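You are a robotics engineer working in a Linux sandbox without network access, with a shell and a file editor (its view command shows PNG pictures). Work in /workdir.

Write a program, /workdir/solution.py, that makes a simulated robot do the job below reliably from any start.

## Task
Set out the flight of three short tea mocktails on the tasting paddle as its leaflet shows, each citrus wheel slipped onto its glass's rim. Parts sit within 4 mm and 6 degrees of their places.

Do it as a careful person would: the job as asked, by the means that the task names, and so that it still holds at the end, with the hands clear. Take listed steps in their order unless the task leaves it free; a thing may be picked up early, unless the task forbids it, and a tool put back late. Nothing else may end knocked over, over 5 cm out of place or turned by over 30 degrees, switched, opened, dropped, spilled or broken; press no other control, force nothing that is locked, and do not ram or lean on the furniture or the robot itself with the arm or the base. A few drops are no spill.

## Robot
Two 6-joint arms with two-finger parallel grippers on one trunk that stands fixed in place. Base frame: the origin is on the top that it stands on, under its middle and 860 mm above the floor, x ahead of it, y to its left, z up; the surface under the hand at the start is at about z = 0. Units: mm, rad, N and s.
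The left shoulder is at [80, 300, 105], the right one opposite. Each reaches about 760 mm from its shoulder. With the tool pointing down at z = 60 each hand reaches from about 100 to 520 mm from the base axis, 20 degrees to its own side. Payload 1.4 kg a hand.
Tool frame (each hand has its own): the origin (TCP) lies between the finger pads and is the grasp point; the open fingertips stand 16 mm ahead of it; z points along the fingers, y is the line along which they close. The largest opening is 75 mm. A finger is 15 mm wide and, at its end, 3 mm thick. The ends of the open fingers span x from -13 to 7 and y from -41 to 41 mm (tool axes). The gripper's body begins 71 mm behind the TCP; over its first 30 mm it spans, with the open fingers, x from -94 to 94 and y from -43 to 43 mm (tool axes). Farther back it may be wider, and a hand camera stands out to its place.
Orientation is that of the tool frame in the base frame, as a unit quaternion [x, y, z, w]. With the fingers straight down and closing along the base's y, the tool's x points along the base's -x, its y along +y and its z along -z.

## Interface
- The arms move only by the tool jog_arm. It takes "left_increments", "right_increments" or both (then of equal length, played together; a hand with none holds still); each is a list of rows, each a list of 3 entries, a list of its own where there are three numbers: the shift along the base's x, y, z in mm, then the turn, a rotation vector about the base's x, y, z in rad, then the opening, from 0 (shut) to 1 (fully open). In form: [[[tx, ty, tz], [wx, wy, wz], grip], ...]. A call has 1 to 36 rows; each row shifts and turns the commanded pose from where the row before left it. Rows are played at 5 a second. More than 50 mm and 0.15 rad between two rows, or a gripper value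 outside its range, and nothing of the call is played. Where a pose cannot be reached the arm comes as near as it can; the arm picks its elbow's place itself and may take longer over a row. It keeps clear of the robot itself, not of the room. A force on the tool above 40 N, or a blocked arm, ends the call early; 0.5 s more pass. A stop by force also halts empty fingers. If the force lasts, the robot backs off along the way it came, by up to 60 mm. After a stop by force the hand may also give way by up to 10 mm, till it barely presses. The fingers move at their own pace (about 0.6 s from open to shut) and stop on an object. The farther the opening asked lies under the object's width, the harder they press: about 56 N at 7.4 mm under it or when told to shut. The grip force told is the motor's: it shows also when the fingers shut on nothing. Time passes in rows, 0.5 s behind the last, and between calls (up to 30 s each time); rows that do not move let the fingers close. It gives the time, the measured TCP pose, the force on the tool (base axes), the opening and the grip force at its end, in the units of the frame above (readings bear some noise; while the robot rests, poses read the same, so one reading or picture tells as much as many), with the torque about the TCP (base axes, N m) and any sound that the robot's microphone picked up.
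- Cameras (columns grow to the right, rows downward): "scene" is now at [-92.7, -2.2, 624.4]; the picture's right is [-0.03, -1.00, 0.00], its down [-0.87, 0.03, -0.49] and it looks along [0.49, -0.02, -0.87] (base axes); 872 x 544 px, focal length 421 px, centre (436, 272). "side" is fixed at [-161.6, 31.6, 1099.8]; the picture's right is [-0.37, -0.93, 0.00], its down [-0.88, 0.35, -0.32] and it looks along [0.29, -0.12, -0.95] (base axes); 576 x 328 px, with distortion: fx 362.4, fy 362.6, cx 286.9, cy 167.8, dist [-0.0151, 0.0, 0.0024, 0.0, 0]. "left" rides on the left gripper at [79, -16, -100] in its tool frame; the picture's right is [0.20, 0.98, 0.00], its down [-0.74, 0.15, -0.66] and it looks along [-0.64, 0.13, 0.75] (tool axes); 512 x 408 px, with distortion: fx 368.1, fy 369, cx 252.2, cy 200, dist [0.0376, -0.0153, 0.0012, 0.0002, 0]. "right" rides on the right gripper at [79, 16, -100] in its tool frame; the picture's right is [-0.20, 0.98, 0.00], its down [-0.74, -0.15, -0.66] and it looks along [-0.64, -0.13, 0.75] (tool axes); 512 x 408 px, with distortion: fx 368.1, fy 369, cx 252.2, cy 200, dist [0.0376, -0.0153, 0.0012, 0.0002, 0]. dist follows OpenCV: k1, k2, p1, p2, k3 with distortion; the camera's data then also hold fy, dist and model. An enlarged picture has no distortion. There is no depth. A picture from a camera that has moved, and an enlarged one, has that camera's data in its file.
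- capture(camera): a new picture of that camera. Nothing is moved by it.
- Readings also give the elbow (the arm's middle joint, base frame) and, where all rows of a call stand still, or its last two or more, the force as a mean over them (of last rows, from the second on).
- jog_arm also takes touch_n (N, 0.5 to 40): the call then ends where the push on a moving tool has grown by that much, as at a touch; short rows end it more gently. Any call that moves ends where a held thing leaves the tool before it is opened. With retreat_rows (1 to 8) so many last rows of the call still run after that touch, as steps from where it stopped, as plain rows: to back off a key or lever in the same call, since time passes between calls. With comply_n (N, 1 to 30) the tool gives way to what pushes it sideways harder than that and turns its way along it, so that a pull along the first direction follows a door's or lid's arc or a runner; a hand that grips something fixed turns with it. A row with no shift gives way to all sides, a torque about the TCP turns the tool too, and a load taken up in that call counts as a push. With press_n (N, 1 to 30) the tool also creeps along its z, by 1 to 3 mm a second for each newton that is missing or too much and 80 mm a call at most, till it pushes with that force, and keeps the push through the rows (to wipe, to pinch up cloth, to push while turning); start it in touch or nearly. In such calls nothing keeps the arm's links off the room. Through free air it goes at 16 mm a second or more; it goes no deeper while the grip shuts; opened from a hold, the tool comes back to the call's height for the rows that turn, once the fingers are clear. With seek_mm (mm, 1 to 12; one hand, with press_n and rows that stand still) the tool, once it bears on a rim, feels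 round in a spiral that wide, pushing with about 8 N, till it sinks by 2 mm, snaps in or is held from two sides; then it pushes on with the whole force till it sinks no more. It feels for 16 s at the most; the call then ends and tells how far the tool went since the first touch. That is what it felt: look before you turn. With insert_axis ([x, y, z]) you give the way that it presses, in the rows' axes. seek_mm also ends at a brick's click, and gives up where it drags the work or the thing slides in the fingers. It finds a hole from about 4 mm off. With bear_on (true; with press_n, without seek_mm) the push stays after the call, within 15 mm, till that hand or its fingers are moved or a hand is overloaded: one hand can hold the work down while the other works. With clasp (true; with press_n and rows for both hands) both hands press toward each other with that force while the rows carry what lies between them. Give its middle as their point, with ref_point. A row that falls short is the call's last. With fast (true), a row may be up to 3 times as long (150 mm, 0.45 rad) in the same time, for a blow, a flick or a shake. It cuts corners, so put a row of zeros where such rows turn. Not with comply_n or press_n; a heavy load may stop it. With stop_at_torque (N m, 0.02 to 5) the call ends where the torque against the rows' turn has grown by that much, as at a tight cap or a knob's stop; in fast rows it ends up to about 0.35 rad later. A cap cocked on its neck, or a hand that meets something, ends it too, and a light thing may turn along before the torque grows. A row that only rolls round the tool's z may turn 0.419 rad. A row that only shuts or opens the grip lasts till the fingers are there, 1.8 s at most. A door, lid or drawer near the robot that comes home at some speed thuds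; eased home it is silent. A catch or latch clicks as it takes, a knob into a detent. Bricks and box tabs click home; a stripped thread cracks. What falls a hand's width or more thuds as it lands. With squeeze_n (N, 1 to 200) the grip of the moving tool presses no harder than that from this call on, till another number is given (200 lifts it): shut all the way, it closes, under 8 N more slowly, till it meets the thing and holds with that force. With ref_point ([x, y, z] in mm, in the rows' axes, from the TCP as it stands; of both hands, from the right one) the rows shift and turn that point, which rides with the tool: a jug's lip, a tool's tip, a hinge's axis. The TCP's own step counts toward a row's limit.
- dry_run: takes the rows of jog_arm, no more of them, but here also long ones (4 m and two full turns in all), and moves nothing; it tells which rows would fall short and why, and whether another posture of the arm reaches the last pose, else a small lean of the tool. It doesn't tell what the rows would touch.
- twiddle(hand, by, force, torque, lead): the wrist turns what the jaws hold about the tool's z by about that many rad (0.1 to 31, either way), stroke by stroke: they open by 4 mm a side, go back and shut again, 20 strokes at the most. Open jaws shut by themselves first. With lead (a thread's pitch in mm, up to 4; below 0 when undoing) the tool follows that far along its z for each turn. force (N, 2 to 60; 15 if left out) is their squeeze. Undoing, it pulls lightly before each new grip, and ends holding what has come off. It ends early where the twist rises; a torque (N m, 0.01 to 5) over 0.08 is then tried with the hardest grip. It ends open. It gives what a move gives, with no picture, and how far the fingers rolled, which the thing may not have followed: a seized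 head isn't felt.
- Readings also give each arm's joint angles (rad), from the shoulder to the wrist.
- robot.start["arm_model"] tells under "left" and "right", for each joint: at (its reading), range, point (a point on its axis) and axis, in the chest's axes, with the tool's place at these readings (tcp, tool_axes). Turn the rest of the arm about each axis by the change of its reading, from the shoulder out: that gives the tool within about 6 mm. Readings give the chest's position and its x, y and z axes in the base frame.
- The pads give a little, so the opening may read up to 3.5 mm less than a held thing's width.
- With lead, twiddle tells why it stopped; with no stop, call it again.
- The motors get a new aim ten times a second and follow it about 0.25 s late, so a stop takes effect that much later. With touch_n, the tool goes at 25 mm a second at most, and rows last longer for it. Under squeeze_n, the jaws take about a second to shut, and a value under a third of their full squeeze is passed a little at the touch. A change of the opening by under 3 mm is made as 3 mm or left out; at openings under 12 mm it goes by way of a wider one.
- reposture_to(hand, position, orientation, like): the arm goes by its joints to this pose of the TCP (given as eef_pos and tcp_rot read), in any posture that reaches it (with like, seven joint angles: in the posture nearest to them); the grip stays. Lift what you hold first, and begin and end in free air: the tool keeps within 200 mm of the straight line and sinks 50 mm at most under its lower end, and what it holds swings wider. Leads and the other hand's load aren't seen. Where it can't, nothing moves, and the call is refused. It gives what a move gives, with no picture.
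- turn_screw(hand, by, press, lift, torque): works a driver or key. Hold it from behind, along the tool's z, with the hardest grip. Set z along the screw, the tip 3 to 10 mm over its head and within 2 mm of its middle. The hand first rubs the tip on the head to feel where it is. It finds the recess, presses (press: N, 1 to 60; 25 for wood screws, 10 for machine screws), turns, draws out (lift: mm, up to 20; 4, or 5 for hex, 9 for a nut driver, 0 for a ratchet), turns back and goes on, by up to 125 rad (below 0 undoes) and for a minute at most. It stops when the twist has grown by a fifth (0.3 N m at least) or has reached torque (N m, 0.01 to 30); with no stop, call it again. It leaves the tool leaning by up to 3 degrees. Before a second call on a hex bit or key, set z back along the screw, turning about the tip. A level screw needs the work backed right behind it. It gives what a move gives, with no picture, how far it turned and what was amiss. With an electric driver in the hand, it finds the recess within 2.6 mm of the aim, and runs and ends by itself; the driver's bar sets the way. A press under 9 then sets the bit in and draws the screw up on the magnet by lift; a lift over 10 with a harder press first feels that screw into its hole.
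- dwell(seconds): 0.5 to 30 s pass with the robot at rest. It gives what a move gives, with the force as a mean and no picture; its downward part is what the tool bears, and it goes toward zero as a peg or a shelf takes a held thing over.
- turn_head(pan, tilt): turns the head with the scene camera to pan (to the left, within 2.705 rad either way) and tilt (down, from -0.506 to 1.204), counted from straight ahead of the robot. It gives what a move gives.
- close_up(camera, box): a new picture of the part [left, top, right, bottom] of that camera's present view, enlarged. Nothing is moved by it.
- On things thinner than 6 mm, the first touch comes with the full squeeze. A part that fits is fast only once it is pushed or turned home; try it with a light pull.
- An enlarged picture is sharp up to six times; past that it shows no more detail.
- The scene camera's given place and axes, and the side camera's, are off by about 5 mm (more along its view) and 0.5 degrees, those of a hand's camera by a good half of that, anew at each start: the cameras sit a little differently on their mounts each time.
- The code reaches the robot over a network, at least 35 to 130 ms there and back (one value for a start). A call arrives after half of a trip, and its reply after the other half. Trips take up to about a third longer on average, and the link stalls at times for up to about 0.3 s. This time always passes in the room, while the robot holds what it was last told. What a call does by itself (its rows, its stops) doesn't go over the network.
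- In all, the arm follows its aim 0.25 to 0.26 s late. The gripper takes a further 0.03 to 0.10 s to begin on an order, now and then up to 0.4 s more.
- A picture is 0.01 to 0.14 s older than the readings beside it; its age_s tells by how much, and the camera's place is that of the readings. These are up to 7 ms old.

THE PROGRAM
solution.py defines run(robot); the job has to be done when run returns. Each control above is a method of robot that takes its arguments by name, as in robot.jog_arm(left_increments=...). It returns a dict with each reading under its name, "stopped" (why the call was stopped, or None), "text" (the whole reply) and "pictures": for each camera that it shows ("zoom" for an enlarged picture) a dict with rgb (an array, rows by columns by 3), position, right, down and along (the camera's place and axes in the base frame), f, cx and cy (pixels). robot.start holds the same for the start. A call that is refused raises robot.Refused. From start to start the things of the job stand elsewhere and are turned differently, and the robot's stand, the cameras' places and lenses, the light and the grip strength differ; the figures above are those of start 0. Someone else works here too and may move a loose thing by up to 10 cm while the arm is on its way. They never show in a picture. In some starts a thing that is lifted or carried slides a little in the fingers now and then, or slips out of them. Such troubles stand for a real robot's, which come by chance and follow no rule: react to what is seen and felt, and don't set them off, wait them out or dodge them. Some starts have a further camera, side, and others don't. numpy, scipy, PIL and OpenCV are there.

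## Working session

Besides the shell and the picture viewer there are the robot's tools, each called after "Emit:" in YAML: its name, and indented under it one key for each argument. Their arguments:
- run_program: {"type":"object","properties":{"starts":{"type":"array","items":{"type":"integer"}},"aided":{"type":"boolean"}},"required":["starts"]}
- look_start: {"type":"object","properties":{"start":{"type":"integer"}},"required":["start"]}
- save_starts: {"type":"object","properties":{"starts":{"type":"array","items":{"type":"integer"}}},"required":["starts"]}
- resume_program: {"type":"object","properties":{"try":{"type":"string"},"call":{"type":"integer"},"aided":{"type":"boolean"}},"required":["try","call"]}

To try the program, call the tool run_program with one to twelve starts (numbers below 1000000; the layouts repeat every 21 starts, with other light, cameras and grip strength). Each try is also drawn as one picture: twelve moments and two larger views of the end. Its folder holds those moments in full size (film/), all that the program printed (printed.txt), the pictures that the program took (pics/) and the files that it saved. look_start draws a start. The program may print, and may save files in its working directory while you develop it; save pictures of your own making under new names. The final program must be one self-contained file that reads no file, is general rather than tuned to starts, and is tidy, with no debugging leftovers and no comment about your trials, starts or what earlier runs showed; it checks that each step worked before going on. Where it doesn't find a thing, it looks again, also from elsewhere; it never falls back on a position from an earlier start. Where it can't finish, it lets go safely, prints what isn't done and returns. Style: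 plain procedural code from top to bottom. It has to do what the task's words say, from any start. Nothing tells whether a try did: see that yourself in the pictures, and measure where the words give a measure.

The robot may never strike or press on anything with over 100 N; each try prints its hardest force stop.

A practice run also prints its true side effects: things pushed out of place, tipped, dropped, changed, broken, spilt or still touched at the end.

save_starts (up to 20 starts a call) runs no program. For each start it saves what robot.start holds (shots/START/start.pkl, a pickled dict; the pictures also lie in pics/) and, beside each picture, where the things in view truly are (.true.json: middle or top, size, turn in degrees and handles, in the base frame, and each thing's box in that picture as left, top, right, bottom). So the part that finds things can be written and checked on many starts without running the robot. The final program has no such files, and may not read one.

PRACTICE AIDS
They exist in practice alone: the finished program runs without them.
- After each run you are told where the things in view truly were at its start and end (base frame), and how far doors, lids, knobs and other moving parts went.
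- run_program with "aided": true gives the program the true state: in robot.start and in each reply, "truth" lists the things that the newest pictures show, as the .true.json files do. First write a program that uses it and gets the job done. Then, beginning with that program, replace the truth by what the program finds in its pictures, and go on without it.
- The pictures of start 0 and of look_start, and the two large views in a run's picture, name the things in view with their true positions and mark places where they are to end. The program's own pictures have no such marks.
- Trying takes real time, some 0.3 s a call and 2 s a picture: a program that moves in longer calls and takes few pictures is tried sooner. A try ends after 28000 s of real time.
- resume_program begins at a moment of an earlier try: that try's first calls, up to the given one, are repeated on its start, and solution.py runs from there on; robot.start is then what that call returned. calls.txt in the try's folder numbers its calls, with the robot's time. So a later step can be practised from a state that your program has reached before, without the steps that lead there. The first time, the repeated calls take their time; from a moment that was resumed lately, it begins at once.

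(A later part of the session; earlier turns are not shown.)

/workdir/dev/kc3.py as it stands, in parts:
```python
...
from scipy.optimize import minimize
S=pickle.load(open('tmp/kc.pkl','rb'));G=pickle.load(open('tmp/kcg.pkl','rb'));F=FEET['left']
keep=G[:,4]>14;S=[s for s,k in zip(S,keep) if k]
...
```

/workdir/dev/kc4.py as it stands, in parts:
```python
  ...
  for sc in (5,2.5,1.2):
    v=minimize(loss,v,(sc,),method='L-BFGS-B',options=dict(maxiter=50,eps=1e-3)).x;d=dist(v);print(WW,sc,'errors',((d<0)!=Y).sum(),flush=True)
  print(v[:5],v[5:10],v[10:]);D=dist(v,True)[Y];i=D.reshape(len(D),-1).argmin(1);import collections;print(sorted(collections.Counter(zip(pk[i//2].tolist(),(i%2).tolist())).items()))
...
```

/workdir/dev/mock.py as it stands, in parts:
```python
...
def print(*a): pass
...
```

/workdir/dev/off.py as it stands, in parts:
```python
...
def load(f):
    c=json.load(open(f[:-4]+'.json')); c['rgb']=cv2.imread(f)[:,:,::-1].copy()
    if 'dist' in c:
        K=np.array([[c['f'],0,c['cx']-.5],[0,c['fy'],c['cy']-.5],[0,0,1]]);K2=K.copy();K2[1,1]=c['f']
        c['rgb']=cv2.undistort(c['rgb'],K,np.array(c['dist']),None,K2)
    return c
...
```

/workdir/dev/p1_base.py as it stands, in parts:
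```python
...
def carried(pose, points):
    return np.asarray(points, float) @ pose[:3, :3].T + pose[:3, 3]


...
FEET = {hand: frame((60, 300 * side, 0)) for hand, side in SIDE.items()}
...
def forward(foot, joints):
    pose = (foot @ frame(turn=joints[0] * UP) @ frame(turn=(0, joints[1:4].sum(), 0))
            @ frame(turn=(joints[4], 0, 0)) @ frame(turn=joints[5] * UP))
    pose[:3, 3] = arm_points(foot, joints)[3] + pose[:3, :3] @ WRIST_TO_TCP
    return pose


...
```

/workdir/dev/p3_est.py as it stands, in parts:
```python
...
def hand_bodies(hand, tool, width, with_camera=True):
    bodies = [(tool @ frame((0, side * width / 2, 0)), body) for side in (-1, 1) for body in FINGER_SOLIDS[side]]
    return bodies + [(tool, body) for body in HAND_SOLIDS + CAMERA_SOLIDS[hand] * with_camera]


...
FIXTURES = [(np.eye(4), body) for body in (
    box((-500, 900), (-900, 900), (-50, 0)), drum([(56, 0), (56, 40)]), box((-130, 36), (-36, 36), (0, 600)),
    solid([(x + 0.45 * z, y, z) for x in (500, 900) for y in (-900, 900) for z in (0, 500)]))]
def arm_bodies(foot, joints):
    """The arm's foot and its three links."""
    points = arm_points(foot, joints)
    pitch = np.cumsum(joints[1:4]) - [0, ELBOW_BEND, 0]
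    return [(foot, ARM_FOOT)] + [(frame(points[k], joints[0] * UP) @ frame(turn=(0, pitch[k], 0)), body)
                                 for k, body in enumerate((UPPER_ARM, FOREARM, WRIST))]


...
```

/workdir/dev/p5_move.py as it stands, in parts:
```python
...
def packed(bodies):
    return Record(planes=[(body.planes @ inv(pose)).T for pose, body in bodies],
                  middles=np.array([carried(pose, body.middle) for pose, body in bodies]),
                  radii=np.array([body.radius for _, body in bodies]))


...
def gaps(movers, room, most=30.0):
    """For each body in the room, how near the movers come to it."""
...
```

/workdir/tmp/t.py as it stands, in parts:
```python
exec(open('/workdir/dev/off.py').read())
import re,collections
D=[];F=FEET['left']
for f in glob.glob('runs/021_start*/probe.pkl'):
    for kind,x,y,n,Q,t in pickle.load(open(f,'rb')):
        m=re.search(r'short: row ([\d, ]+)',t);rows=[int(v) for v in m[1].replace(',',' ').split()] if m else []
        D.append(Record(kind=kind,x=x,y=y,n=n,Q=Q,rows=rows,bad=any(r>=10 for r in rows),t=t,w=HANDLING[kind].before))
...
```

```bash
cd /workdir; cat > dev/kc5.py <<'EOF'
exec(open('/workdir/dev/off.py').read())
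import re,collections
from scipy.optimize import minimize
F=FEET['left'];S=[(q,75,y) for q,w,y in pickle.load(open('tmp/kc.pkl','rb'))]
for f in glob.glob('runs/021_start*/probe.pkl'):
    for kind,x,y,n,Q,t in pickle.load(open(f,'rb')):
        m=re.search(r'short: row ([\d, ]+)',t);rows=[int(v) for v in m[1].replace(',',' ').split()] if m else []
        for r in (10,11,12):
            S.append((Q[r],n,r in rows))
            if r in rows: break
pole=packed(FIXTURES[1:3]);S=[s for s in S if gaps(hand_bodies('left',forward(F,s[0]),s[1])+arm_bodies(F,s[0])[2:],pole).min()>14]
Y=np.array([s[2] for s in S]);T=np.array([forward(F,s[0]) for s in S]);W=np.array([s[1] for s in S]);U=np.array([inv(arm_bodies(F,s[0])[1][0]) for s in S])@T
def sdbox(p,lo,hi):
    d=np.maximum(lo-p,p-hi);return norm(np.maximum(d,0),axis=-1)+np.minimum(d.max(-1),0)
P={}
for WW in (40,75):
    B=hand_bodies('left',np.eye(4),WW);P[WW]=np.vstack([carried(Q,b.skin) for Q,b in B]).astype('f4')
part=np.concatenate([np.full(len(b.skin),k) for k,(Q,b) in zip([0,1,2,0,1,2,3,4,5,6],B)]);pts=np.array([P[w] for w in W])
X=lambda M:pts@M[:,:3,:3].transpose(0,2,1).astype('f4')+M[:,None,:3,3].astype('f4')
def near(q,lo,hi):
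    d=sdbox(q,np.float32(lo),np.float32(hi));idx=np.concatenate([np.flatnonzero(part==k)[np.argsort(d[:,part==k],1)[:,:3]] for k in range(7)],1);return np.take_along_axis(q,idx[...,None],1).astype(float)
p=X(T);p[...,1]=abs(abs(p[...,1])-300);p=near(p,(54,-1,0),(68,78,38));u=X(U);u[...,1]=abs(u[...,1]);u=near(u,(-10,-1,-7),(8,8,280));pk=np.repeat(np.arange(7),3)
def dist(v,parts=False):
    d=np.stack([sdbox(p,np.array([v[0],-1e3,v[10]]),v[1:4])-v[4],sdbox(u,np.array([v[5],-1e3,v[6]]),np.array([v[7],v[8],290]))-v[9]],-1)-(np.r_[0,v[11:]]*FREE)[pk][:,None]
    return d if parts else d.min((1,2))
def loss(v,sc):
    d=dist(v)/sc;return np.minimum(np.logaddexp(0,np.where(Y,d,-d)),5+0.05*abs(d)).sum()+1e-3*((v-v0)**2).sum()
for FREE in (1,0):
  v0=np.r_[55,65,75,36,40,-10,-7,8,8,30,25,np.zeros(6)];v=v0.copy()
  for sc in (4,2):
    v=minimize(loss,v,(sc,),method='L-BFGS-B',options=dict(maxiter=50,eps=1e-3)).x;d=dist(v);print(sc,'errors',((d<0)!=Y).sum(),len(Y),Y.sum(),flush=True)
  print(v[:5],v[10],v[5:10],v[11:]);D=dist(v,True)[Y];i=D.reshape(len(D),-1).argmin(1);print(sorted(collections.Counter(zip(pk[i//2].tolist(),(i%2).tolist())).items()))
  for j in(0,1):
    dj=dist(v,True)[...,j].min(1);m=dj<=d;print(j,[(lo,int(Y[m&(d>=lo)&(d<lo+2)].sum()),int((m&(d>=lo)&(d<lo+2)).sum())) for lo in range(-10,12,2)])
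EOF
time OMP_NUM_THREADS=1 timeout 570 python3 dev/kc5.py
```

```text
4 errors 202 4012 778
2 errors 170 4012 778
[57.76 61.15 72.16 32.64 45.9 ] 56.40649173663086 [-10.    -6.71   6.56  -1.06  39.58] [ -0.82  -0.82 -11.94  -0.   -15.41 -12.23]
[((0, 0), 523), ((0, 1), 6), ((1, 0), 82), ((1, 1), 6), ((2, 0), 23), ((2, 1), 124), ((5, 1), 14)]
0 [(-10, 56, 56), (-8, 63, 64), (-6, 60, 62), (-4, 82, 90), (-2, 97, 134), (0, 47, 119), (2, 9, 130), (4, 0, 134), (6, 1, 129), (8, 1, 118), (10, 1, 145)]
1 [(-10, 9, 9), (-8, 12, 13), (-6, 20, 22), (-4, 16, 20), (-2, 28, 42), (0, 20, 51), (2, 8, 48), (4, 2, 61), (6, 3, 74), (8, 3, 65), (10, 0, 63)]
4 errors 239 4012 778
2 errors 204 4012 778
[58.99 61.7  72.66 30.19 45.91] 57.603708327560014 [-10.   -18.66  15.     5.5   24.81] [-0. -0. -0. -0. -0. -0.]
[((0, 0), 520), ((0, 1), 9), ((1, 0), 96), ((1, 1), 30), ((2, 0), 14), ((2, 1), 86), ((3, 1), 4), ((5, 0), 1), ((5, 1), 17), ((6, 1), 1)]
0 [(-10, 70, 71), (-8, 61, 61), (-6, 60, 63), (-4, 91, 101), (-2, 102, 140), (0, 43, 116), (2, 12, 131), (4, 1, 134), (6, 1, 126), (8, 0, 112), (10, 0, 116)]
1 [(-10, 8, 10), (-8, 8, 8), (-6, 9, 11), (-4, 16, 22), (-2, 26, 43), (0, 28, 67), (2, 17, 95), (4, 8, 83), (6, 6, 119), (8, 0, 112), (10, 0, 93)]
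real	2m16.336s
user	2m8.439s
sys	0m0.669s
```

```bash
cd /workdir; ls dev; wc -l dev/p*.py; cat dev/build.sh
```

```text
brief.py
build.sh
d1.py
d2.py
d3.py
d4.py
dbg.py
e10.py
e11.py
e12.py
e5.py
e6.py
e7.py
e8.py
e9.py
ed.py
exp1.py
exp2.py
exp3.py
exp4.py
expc.py
kc.py
kc2.py
kc3.py
kc4.py
kc5.py
kin.py
logw.py
mock.py
mont.py
mv.py
off.py
ov.py
p1_base.py
p2_shapes.py
p3_est.py
p4_see.py
p5_move.py
p6_find.py
p7_job.py
p8_run.py
pf.py
rep.py
tl.py
tm.py
  114 dev/p1_base.py
  195 dev/p2_shapes.py
  182 dev/p3_est.py
  192 dev/p4_see.py
  193 dev/p5_move.py
   70 dev/p6_find.py
  106 dev/p7_job.py
  135 dev/p8_run.py
   61 dev/pf.py
 1248 total
#!/bin/bash
# build.sh [extra python line]: dev build of solution.py
cd /workdir; cat dev/p[0-9]_*.py dev/dbg.py > solution.py; echo "$1" >> solution.py; cat dev/logw.py >> solution.py; python3 -m py_compile solution.py && echo built
```

```bash
cd /workdir; cat dev/p1_base.py dev/p2_shapes.py
```

```text
"""Sets out the flight of three tea mocktails on the tasting paddle, in the leaflet's order.

The outline of every part is known. Outlines are fitted to enlarged pictures, and each fit
updates one common estimate of where the parts, the cameras and the soft arms truly are.
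Each part is taken with a grasp that keeps clear of its neighbours, lined up over its place
by sight, lowered, let go and looked at again. Units are mm, rad and N.
"""
from types import SimpleNamespace as Record

import cv2
import numpy as np
from numpy.linalg import inv, norm
from scipy.spatial import ConvexHull
from scipy.spatial.transform import Rotation

DEG = np.pi / 180
UP = np.array([0.0, 0.0, 1.0])
SIDE = {"left": 1, "right": -1}


class Trouble(Exception):
    """A step did not go as it should."""


# ---------------------------------------------------------------- frames

def frame(shift=(0, 0, 0), turn=(0, 0, 0)):
    pose = np.eye(4)
    pose[:3, :3] = cv2.Rodrigues(np.array(turn, float))[0]
    pose[:3, 3] = shift
    return pose


def nudge(six):
    return frame(six[:3], six[3:])


def turn_of(pose):
    return Rotation.from_matrix(pose[:3, :3]).as_rotvec()


def six_of(pose):
    return np.r_[pose[:3, 3], turn_of(pose)]


def carried(pose, points):
    return np.asarray(points, float) @ pose[:3, :3].T + pose[:3, 3]


def unit(vectors):
    return vectors / (norm(vectors, axis=-1, keepdims=True) + 1e-9)


def lean_of(pose):
    return np.arccos(np.clip(pose[2, 2], -1, 1))


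def yaw_of(pose):
    return np.arctan2(pose[1, 0], pose[0, 0])


def hand_turn(heading, tilt):
    """Fingers down, leaning forward by tilt, with the hand's camera looking along heading."""
    return frame(turn=heading * UP) @ frame(turn=(0, np.pi - tilt, 0))


# ---------------------------------------------------------------- the arms

# Joints: swing, shoulder, elbow, wrist pitch, wrist yaw, roll.
LINKS = np.array([264.0, 252.3, 73.7])
ELBOW_BEND = 0.2401
SHOULDER = np.array([20.0, 0.0, 105.0])
WRIST_TO_TCP = np.array([44.3, 0.0, 166.6])
JOINT_LOW = np.array([-2.5, -1.53, 0.68, -1.535, -1.53, -2.06])
JOINT_HIGH = np.array([2.5, 2.05, 3.05, 1.535, 1.53, 2.06])
FEET = {hand: frame((60, 300 * side, 0)) for hand, side in SIDE.items()}


def arm_points(foot, joints):
    """The shoulder, the elbow and the two joints of the wrist, of an arm whose foot has this pose."""
    pitch = np.cumsum(joints[1:4]) - [0, ELBOW_BEND, 0]
    steps = LINKS[:, None] * np.array([np.sin(pitch), np.zeros(3), np.cos(pitch)]).T
    return carried(foot @ frame(turn=joints[0] * UP), np.cumsum(np.vstack([SHOULDER, steps]), 0))


def forward(foot, joints):
    pose = (foot @ frame(turn=joints[0] * UP) @ frame(turn=(0, joints[1:4].sum(), 0))
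            @ frame(turn=(joints[4], 0, 0)) @ frame(turn=joints[5] * UP))
    pose[:3, 3] = arm_points(foot, joints)[3] + pose[:3, :3] @ WRIST_TO_TCP
    return pose


def inverse(foot, tool):
    """The joint angles for a pose of the tool; not numbers where the arm is too short."""
    tool = inv(foot) @ tool
    wrist = carried(tool, -WRIST_TO_TCP)
    swing = np.arctan2(wrist[1], wrist[0])
    rest = frame(turn=-swing * UP) @ tool
    pitch = np.arctan2(rest[0, 2], rest[2, 2]) % (2 * np.pi)
    out = np.hypot(wrist[0], wrist[1]) - SHOULDER[0] - LINKS[2] * np.sin(pitch)
    rise = wrist[2] - SHOULDER[2] - LINKS[2] * np.cos(pitch)
    cosine = (out ** 2 + rise ** 2 - LINKS[0] ** 2 - LINKS[1] ** 2) / (2 * LINKS[0] * LINKS[1])
    bend = np.arccos(cosine) if abs(cosine) < 0.998 else np.nan
    shoulder = np.arctan2(out, rise) - np.arctan2(LINKS[1] * np.sin(bend), LINKS[0] + LINKS[1] * np.cos(bend))
    elbow = bend + ELBOW_BEND
    return np.array([swing, shoulder, elbow, pitch - shoulder - elbow,
                     -np.arcsin(np.clip(rest[1, 2], -1, 1)), np.arctan2(rest[1, 0], rest[1, 1])])


def joint_room(joints):
    """How far the nearest joint is from its limit; negative where the pose is out of reach."""
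    return -1.0 if np.isnan(joints).any() else np.minimum(joints - JOINT_LOW, JOINT_HIGH - joints).min()


# ---------------------------------------------------------------- solids

def solid(corners):
    """A convex body: its bounding planes, points spread over its skin, and a sphere around it."""
    corners = np.array(corners, float)
    hull, middle = ConvexHull(corners), (corners.min(0) + corners.max(0)) / 2
    radius = norm(corners - middle, axis=1).max()
    spacing, points = max(4.0, radius / 6), []
    for a, b, c in corners[hull.simplices]:
        count = int(max(norm(a - b), norm(b - c), norm(c - a)) / spacing) + 1
        i, j = np.array([(i, j) for i in range(count + 1) for j in range(count + 1 - i)]).T / count
        points.append(a + np.outer(i, b - a) + np.outer(j, c - a))
    points = np.vstack(points)
    skin = np.vstack([corners, corners.mean(0), points[np.unique(np.round(points / spacing), axis=0, return_index=True)[1]]])
    return Record(planes=np.unique(hull.equations.round(4), axis=0), skin=skin, middle=middle, radius=radius)


def box(xs, ys, zs):
    return solid([(x, y, z) for x in xs for y in ys for z in zs])


def ring(radius, z, count):
    angles = (np.arange(count) + 0.5) * 2 * np.pi / count
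    return np.c_[radius * np.cos(angles), radius * np.sin(angles), np.full(count, float(z))]


def drum(profile, pose=np.eye(4)):
    return solid(carried(pose, np.vstack([ring(radius, z, 16) for radius, z in profile])))


def staves(low, high, wall, count=12):
    """A hollow cone between two rings, each given by its outer radius and its height."""
    rings = np.array([ring(radius - inward, z, count) for radius, z in (low, high) for inward in (-0.5, wall - 0.5)])
    return [solid(np.vstack([rings[:, k - 1], rings[:, k]])) for k in range(count)]


# ---------------------------------------------------------------- outlines
# An outline is an array of rows: a point on an edge and the edge's direction, in the part's
# own frame. What is seen depends on the eye, which is given in the same frame.

def line(start, end, spacing=4.0):
    start, end = np.array(start, float), np.array(end, float)
    count = max(1, round(norm(end - start) / spacing))
    points = start + np.outer((np.arange(count) + 0.5) / count, end - start)
    return np.c_[points, np.tile(unit(end - start), (count, 1))]


def circle(radius, z, count=32, centre=(0, 0)):
    points = ring(radius, z, count)
    return np.c_[points + [*centre, 0], unit(np.cross(UP, points))]


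def near_arc(radius, z, eye, count=32):
    edge = circle(radius, z, count)
    return edge[((eye - edge[:, :3])[:, :2] * edge[:, :2]).sum(1) > 0]


def flanks(profile, eye, spacing=4.0):
    """The two side contours of a body of revolution."""
    rows = [np.zeros((0, 6))]
    distance, bearing = np.hypot(eye[0], eye[1]), np.arctan2(eye[1], eye[0])
    for (r0, z0), (r1, z1) in zip(profile, profile[1:]):
        cosine = (r0 + (r1 - r0) / (z1 - z0) * (eye[2] - z0)) / distance
        if abs(cosine) < 0.9:
            for angle in bearing + np.arccos(cosine) * np.array([-1, 1]):
                out = np.array([np.cos(angle), np.sin(angle), 0])
                rows.append(line(r0 * out + z0 * UP, r1 * out + z1 * UP, spacing))
    return np.vstack(rows)


def seen_in_hollow(edge, eye, within_mouth):
    """The rows of an edge below the paddle's top that are seen through the hollow's mouth."""
    points = edge[:, :3]
    share = (PADDLE_TOP - points[:, 2]) / (eye[2] - points[:, 2])
    return edge[within_mouth(points + share[:, None] * (eye - points))]


# The paddle's frame: x toward the handle, y toward the flasks' wells, z up from the table.
PADDLE_TOP = 18.0
CHAMFER = 1.5
COLUMNS = (-100.0, 0.0, 100.0)
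FLASK_WELL = Record(y=48.7, radius=19.6, floor=8.0)
GLASS_WELL = Record(y=-17.7, radius=20.6, floor=12.0)
SLOT = Record(y=-63.9, half_length=28.8, half_width=1.3, floor=6.0)


def paddle_outline(eye):
    top, low = PADDLE_TOP, PADDLE_TOP - CHAMFER
    corners = [(-155, -78, top), (155, -78, top), (155, 78, top), (-155, 78, top)]
    rows = [line(corners[k - 1], corners[k], 10) for k in range(4)]
    for x in COLUMNS:
        for well in (FLASK_WELL, GLASS_WELL):
            centre, mouth = (x, well.y), well.radius + CHAMFER
            rows.append(circle(mouth, top, 24, centre))
            rows.append(seen_in_hollow(circle(well.radius, low, 24, centre), eye,
                                       lambda at: norm(at[:, :2] - centre, axis=1) < mouth - 1.2))
        for rim, z in ((CHAMFER, top), (0, low)):
            a, b = SLOT.half_length + rim, SLOT.half_width + rim
            corners = np.array([(-a, -b, z), (a, -b, z), (a, b, z), (-a, b, z)]) + (x, SLOT.y, 0)
            edge = np.vstack([line(corners[k - 1], corners[k], 7) for k in range(4)])
            half = np.array([SLOT.half_length, SLOT.half_width]) + CHAMFER + (0.1 if rim else -1.0)
            rows.append(seen_in_hollow(edge, eye, lambda at: (abs(at[:, :2] - (x, SLOT.y)) < half).all(1)))
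    return np.vstack(rows)


def flask_outline(eye):
    return np.vstack([circle(8.7, 97, 20), flanks([(8.1, 88), (8.7, 97)], eye, 3),
                      near_arc(19.2, 44, eye), near_arc(19.2, 20, eye), near_arc(19, 0, eye),
                      flanks([(19, 0), (19, 52), (9, 70)], eye)])


GLASS_PROFILE = [(20.0, 9.0), (25.5, 16.0), (28.5, 26.0), (27.3, 37.0), (22.7, 58.0), (24.3, 72.0), (29.0, 90.0)]


def glass_outline(eye):
    return np.vstack([circle(29.0, 90, 40), circle(26.8, 90, 40), flanks(GLASS_PROFILE, eye), near_arc(20.0, 0, eye)])


def ball_outline(eye):
    distance = norm(eye)
    across = unit(np.cross(eye, [1, 0.1, 0]))
    axes = np.array([across, np.cross(eye / distance, across), eye / distance])
    edge = circle(15 * np.sqrt(1 - (15 / distance) ** 2), 15 ** 2 / distance, 40)
    return np.c_[edge[:, :3] @ axes, edge[:, 3:] @ axes]


def wheel_outline(eye):
    """The wheel's faces look along y, and its slit opens downward."""
    face = 3.0 * np.sign(eye[1])
    near, far, pith = [circle(radius, y, 40)[:, [0, 2, 1, 3, 5, 4]] for radius, y in ((21, face), (21, -face), (19, face))]
    far = far[((eye - far[:, :3]) * far[:, :3])[:, [0, 2]].sum(1) > 0]
    rims = np.vstack([near, far] + [pith] * int(abs(unit(eye)[1]) > 0.25))
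    slit = [line((1.8 * side, face, 1), (5 * side, face, -20)) for side in (-1, 1)]
    return np.vstack([rims[(rims[:, 2] > 0) | (abs(rims[:, 0]) > 6)]] + slit)


def card_outline(eye):
    """The card's faces look along y; its origin is the middle of its lower edge."""
    face, end = np.sign(eye[1]), 28 * np.sign(eye[0])
    corners = [(-28, face, 0), (28, face, 0), (28, face, 40), (-28, face, 40)]
    rows = [line(corners[k - 1], corners[k], 3) for k in range(4)] + [line((-28, -face, 40), (28, -face, 40), 3)]
    return np.vstack(rows + [line((end, -face, 0), (end, -face, 40), 3)] * int(abs(eye[0]) > 28))


def tray_outline(eye):
    corners = [(-87, -26, 14), (87, -26, 14), (87, 26, 14), (-87, 26, 14)]
    return np.vstack([line(corners[k - 1], corners[k], 6) for k in range(4)])


def fingers_outline(eye):
    """The contours of the fully open fingertips, from the hand's own camera."""
    near = [(10.2, 49, -30), (9.9, 43.5, -16.8), (9.1, 39.5, 9.7), (5.8, 37.5, 14.9), (-3.8, 37.5, 15), (-16.2, 37.5, 0.5)]
    far = [(7.8, -49, -25.6), (8.6, -43.5, -15.4), (7.5, -39.5, 13), (6.1, -37.5, 14.3), (-4.6, -37.5, 14.1), (-19.8, -37.5, -3.3)]
    contours = np.array([near, far]) * (1, np.sign(eye[1]), 1)
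    return np.vstack([line(start, end, 1.5) for contour in contours for start, end in zip(contour, contour[1:])])


# A finger's cross sections, from its tip back: z, least and most x, inner and outer y.
FINGER = np.array([(15.5, -5, 6.5, 0, 2.2), (-15, -33, 7.5, 0, 6.5), (-34, -58, 7.5, 1.5, 16), (-64, -94, 7.5, 3, 27)])


def finger_solid(first, side):
    return solid([(x, side * y, z) for z, x0, x1, y0, y1 in FINGER[first:first + 2] for x in (x0, x1) for y in (y0, y1)])


FINGER_SOLIDS = {side: [finger_solid(first, side) for first in range(3)] for side in (-1, 1)}
HAND_SOLIDS = [box((-94, 7), (-45, 45), (-98, -64)), drum([(32, -190), (32, -98)], frame((-44.3, 0, 0)))]
CAMERA_SOLIDS = {hand: [box((70, 104), sorted((-SIDE[hand], -35 * SIDE[hand])), (-126, -92)),
                        box((-15, 75), sorted((5 * SIDE[hand], -22 * SIDE[hand])), (-120, -105))] for hand in SIDE}

# For each kind of part: its outline; its solids; how far the outline may be off; the height of
# its origin where it waits; points that show its colour; the turns under which it looks different.
SHAPES = {
    "paddle": Record(outline=paddle_outline, least_score=0.2, least_support=0.18, slack=0.15, height=0.0, turns=np.arange(0, 360, 5) * DEG, patch=None,
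                     solids=[box((-155, 155), (-78, 78), (0, 18)), box((155, 215), (-18, 18), (0, 18))]),
    "flask": Record(outline=flask_outline, least_score=0.2, least_support=0.25, slack=0.25, height=0.0, turns=[0.0],
                    patch=np.vstack([ring(11, z, 6) for z in (16, 28, 40)]),
                    solids=[drum([(19, 0), (19, 52), (9, 70)]), drum([(9.5, 70), (9.5, 97)])]),
    "glass": Record(outline=glass_outline, least_score=0.2, least_support=0.25, slack=0.5, height=0.0, turns=[0.0], patch=None,
                    solids=[drum([(20, 0), (28.5, 20), (28.5, 32), (22.7, 58)]), *staves((22.7, 58), (29, 90), 2.2)]),
    "ball": Record(outline=ball_outline, least_score=0.2, least_support=0.3, slack=0.2, height=15.0, turns=[0.0],
                   patch=np.vstack([ring(9, 0, 8), ring(4, 5, 4)]),
                   solids=[drum([(6, -14), (13, -8), (15, 0), (13, 8), (6, 14)])]),
    "wheel": Record(outline=wheel_outline, least_score=0.2, least_support=0.25, slack=0.2, height=27.5, turns=np.arange(0, 180, 10) * DEG,
                    patch=np.array([(20 * np.sin(a), 0, 20 * np.cos(a)) for a in np.linspace(-1.2, 1.2, 9)]),
                    solids=[drum([(21, -3), (21, 3)], frame(turn=(90 * DEG, 0, 0)))]),
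    "card": Record(outline=card_outline, least_score=0.2, least_support=0.22, slack=0.2, height=6.0, turns=np.arange(0, 180, 10) * DEG,
                   patch=np.array([(x, 0, z) for x in (-24, -12, 0, 12, 24) for z in (17, 38)]),
                   solids=[box((-28, 28), (-1, 1), (0, 40))]),
    "tray": Record(outline=tray_outline, least_score=0.2, least_support=0.25, slack=0.8, height=0.0, turns=np.arange(0, 180, 6) * DEG,
                   patch=np.array([(x, y, 14) for x in (-75, -25, 25, 75) for y in (-20, 20)]),
                   solids=[box((-87, 87), (-26, 26), (0, 14))]),
}
```

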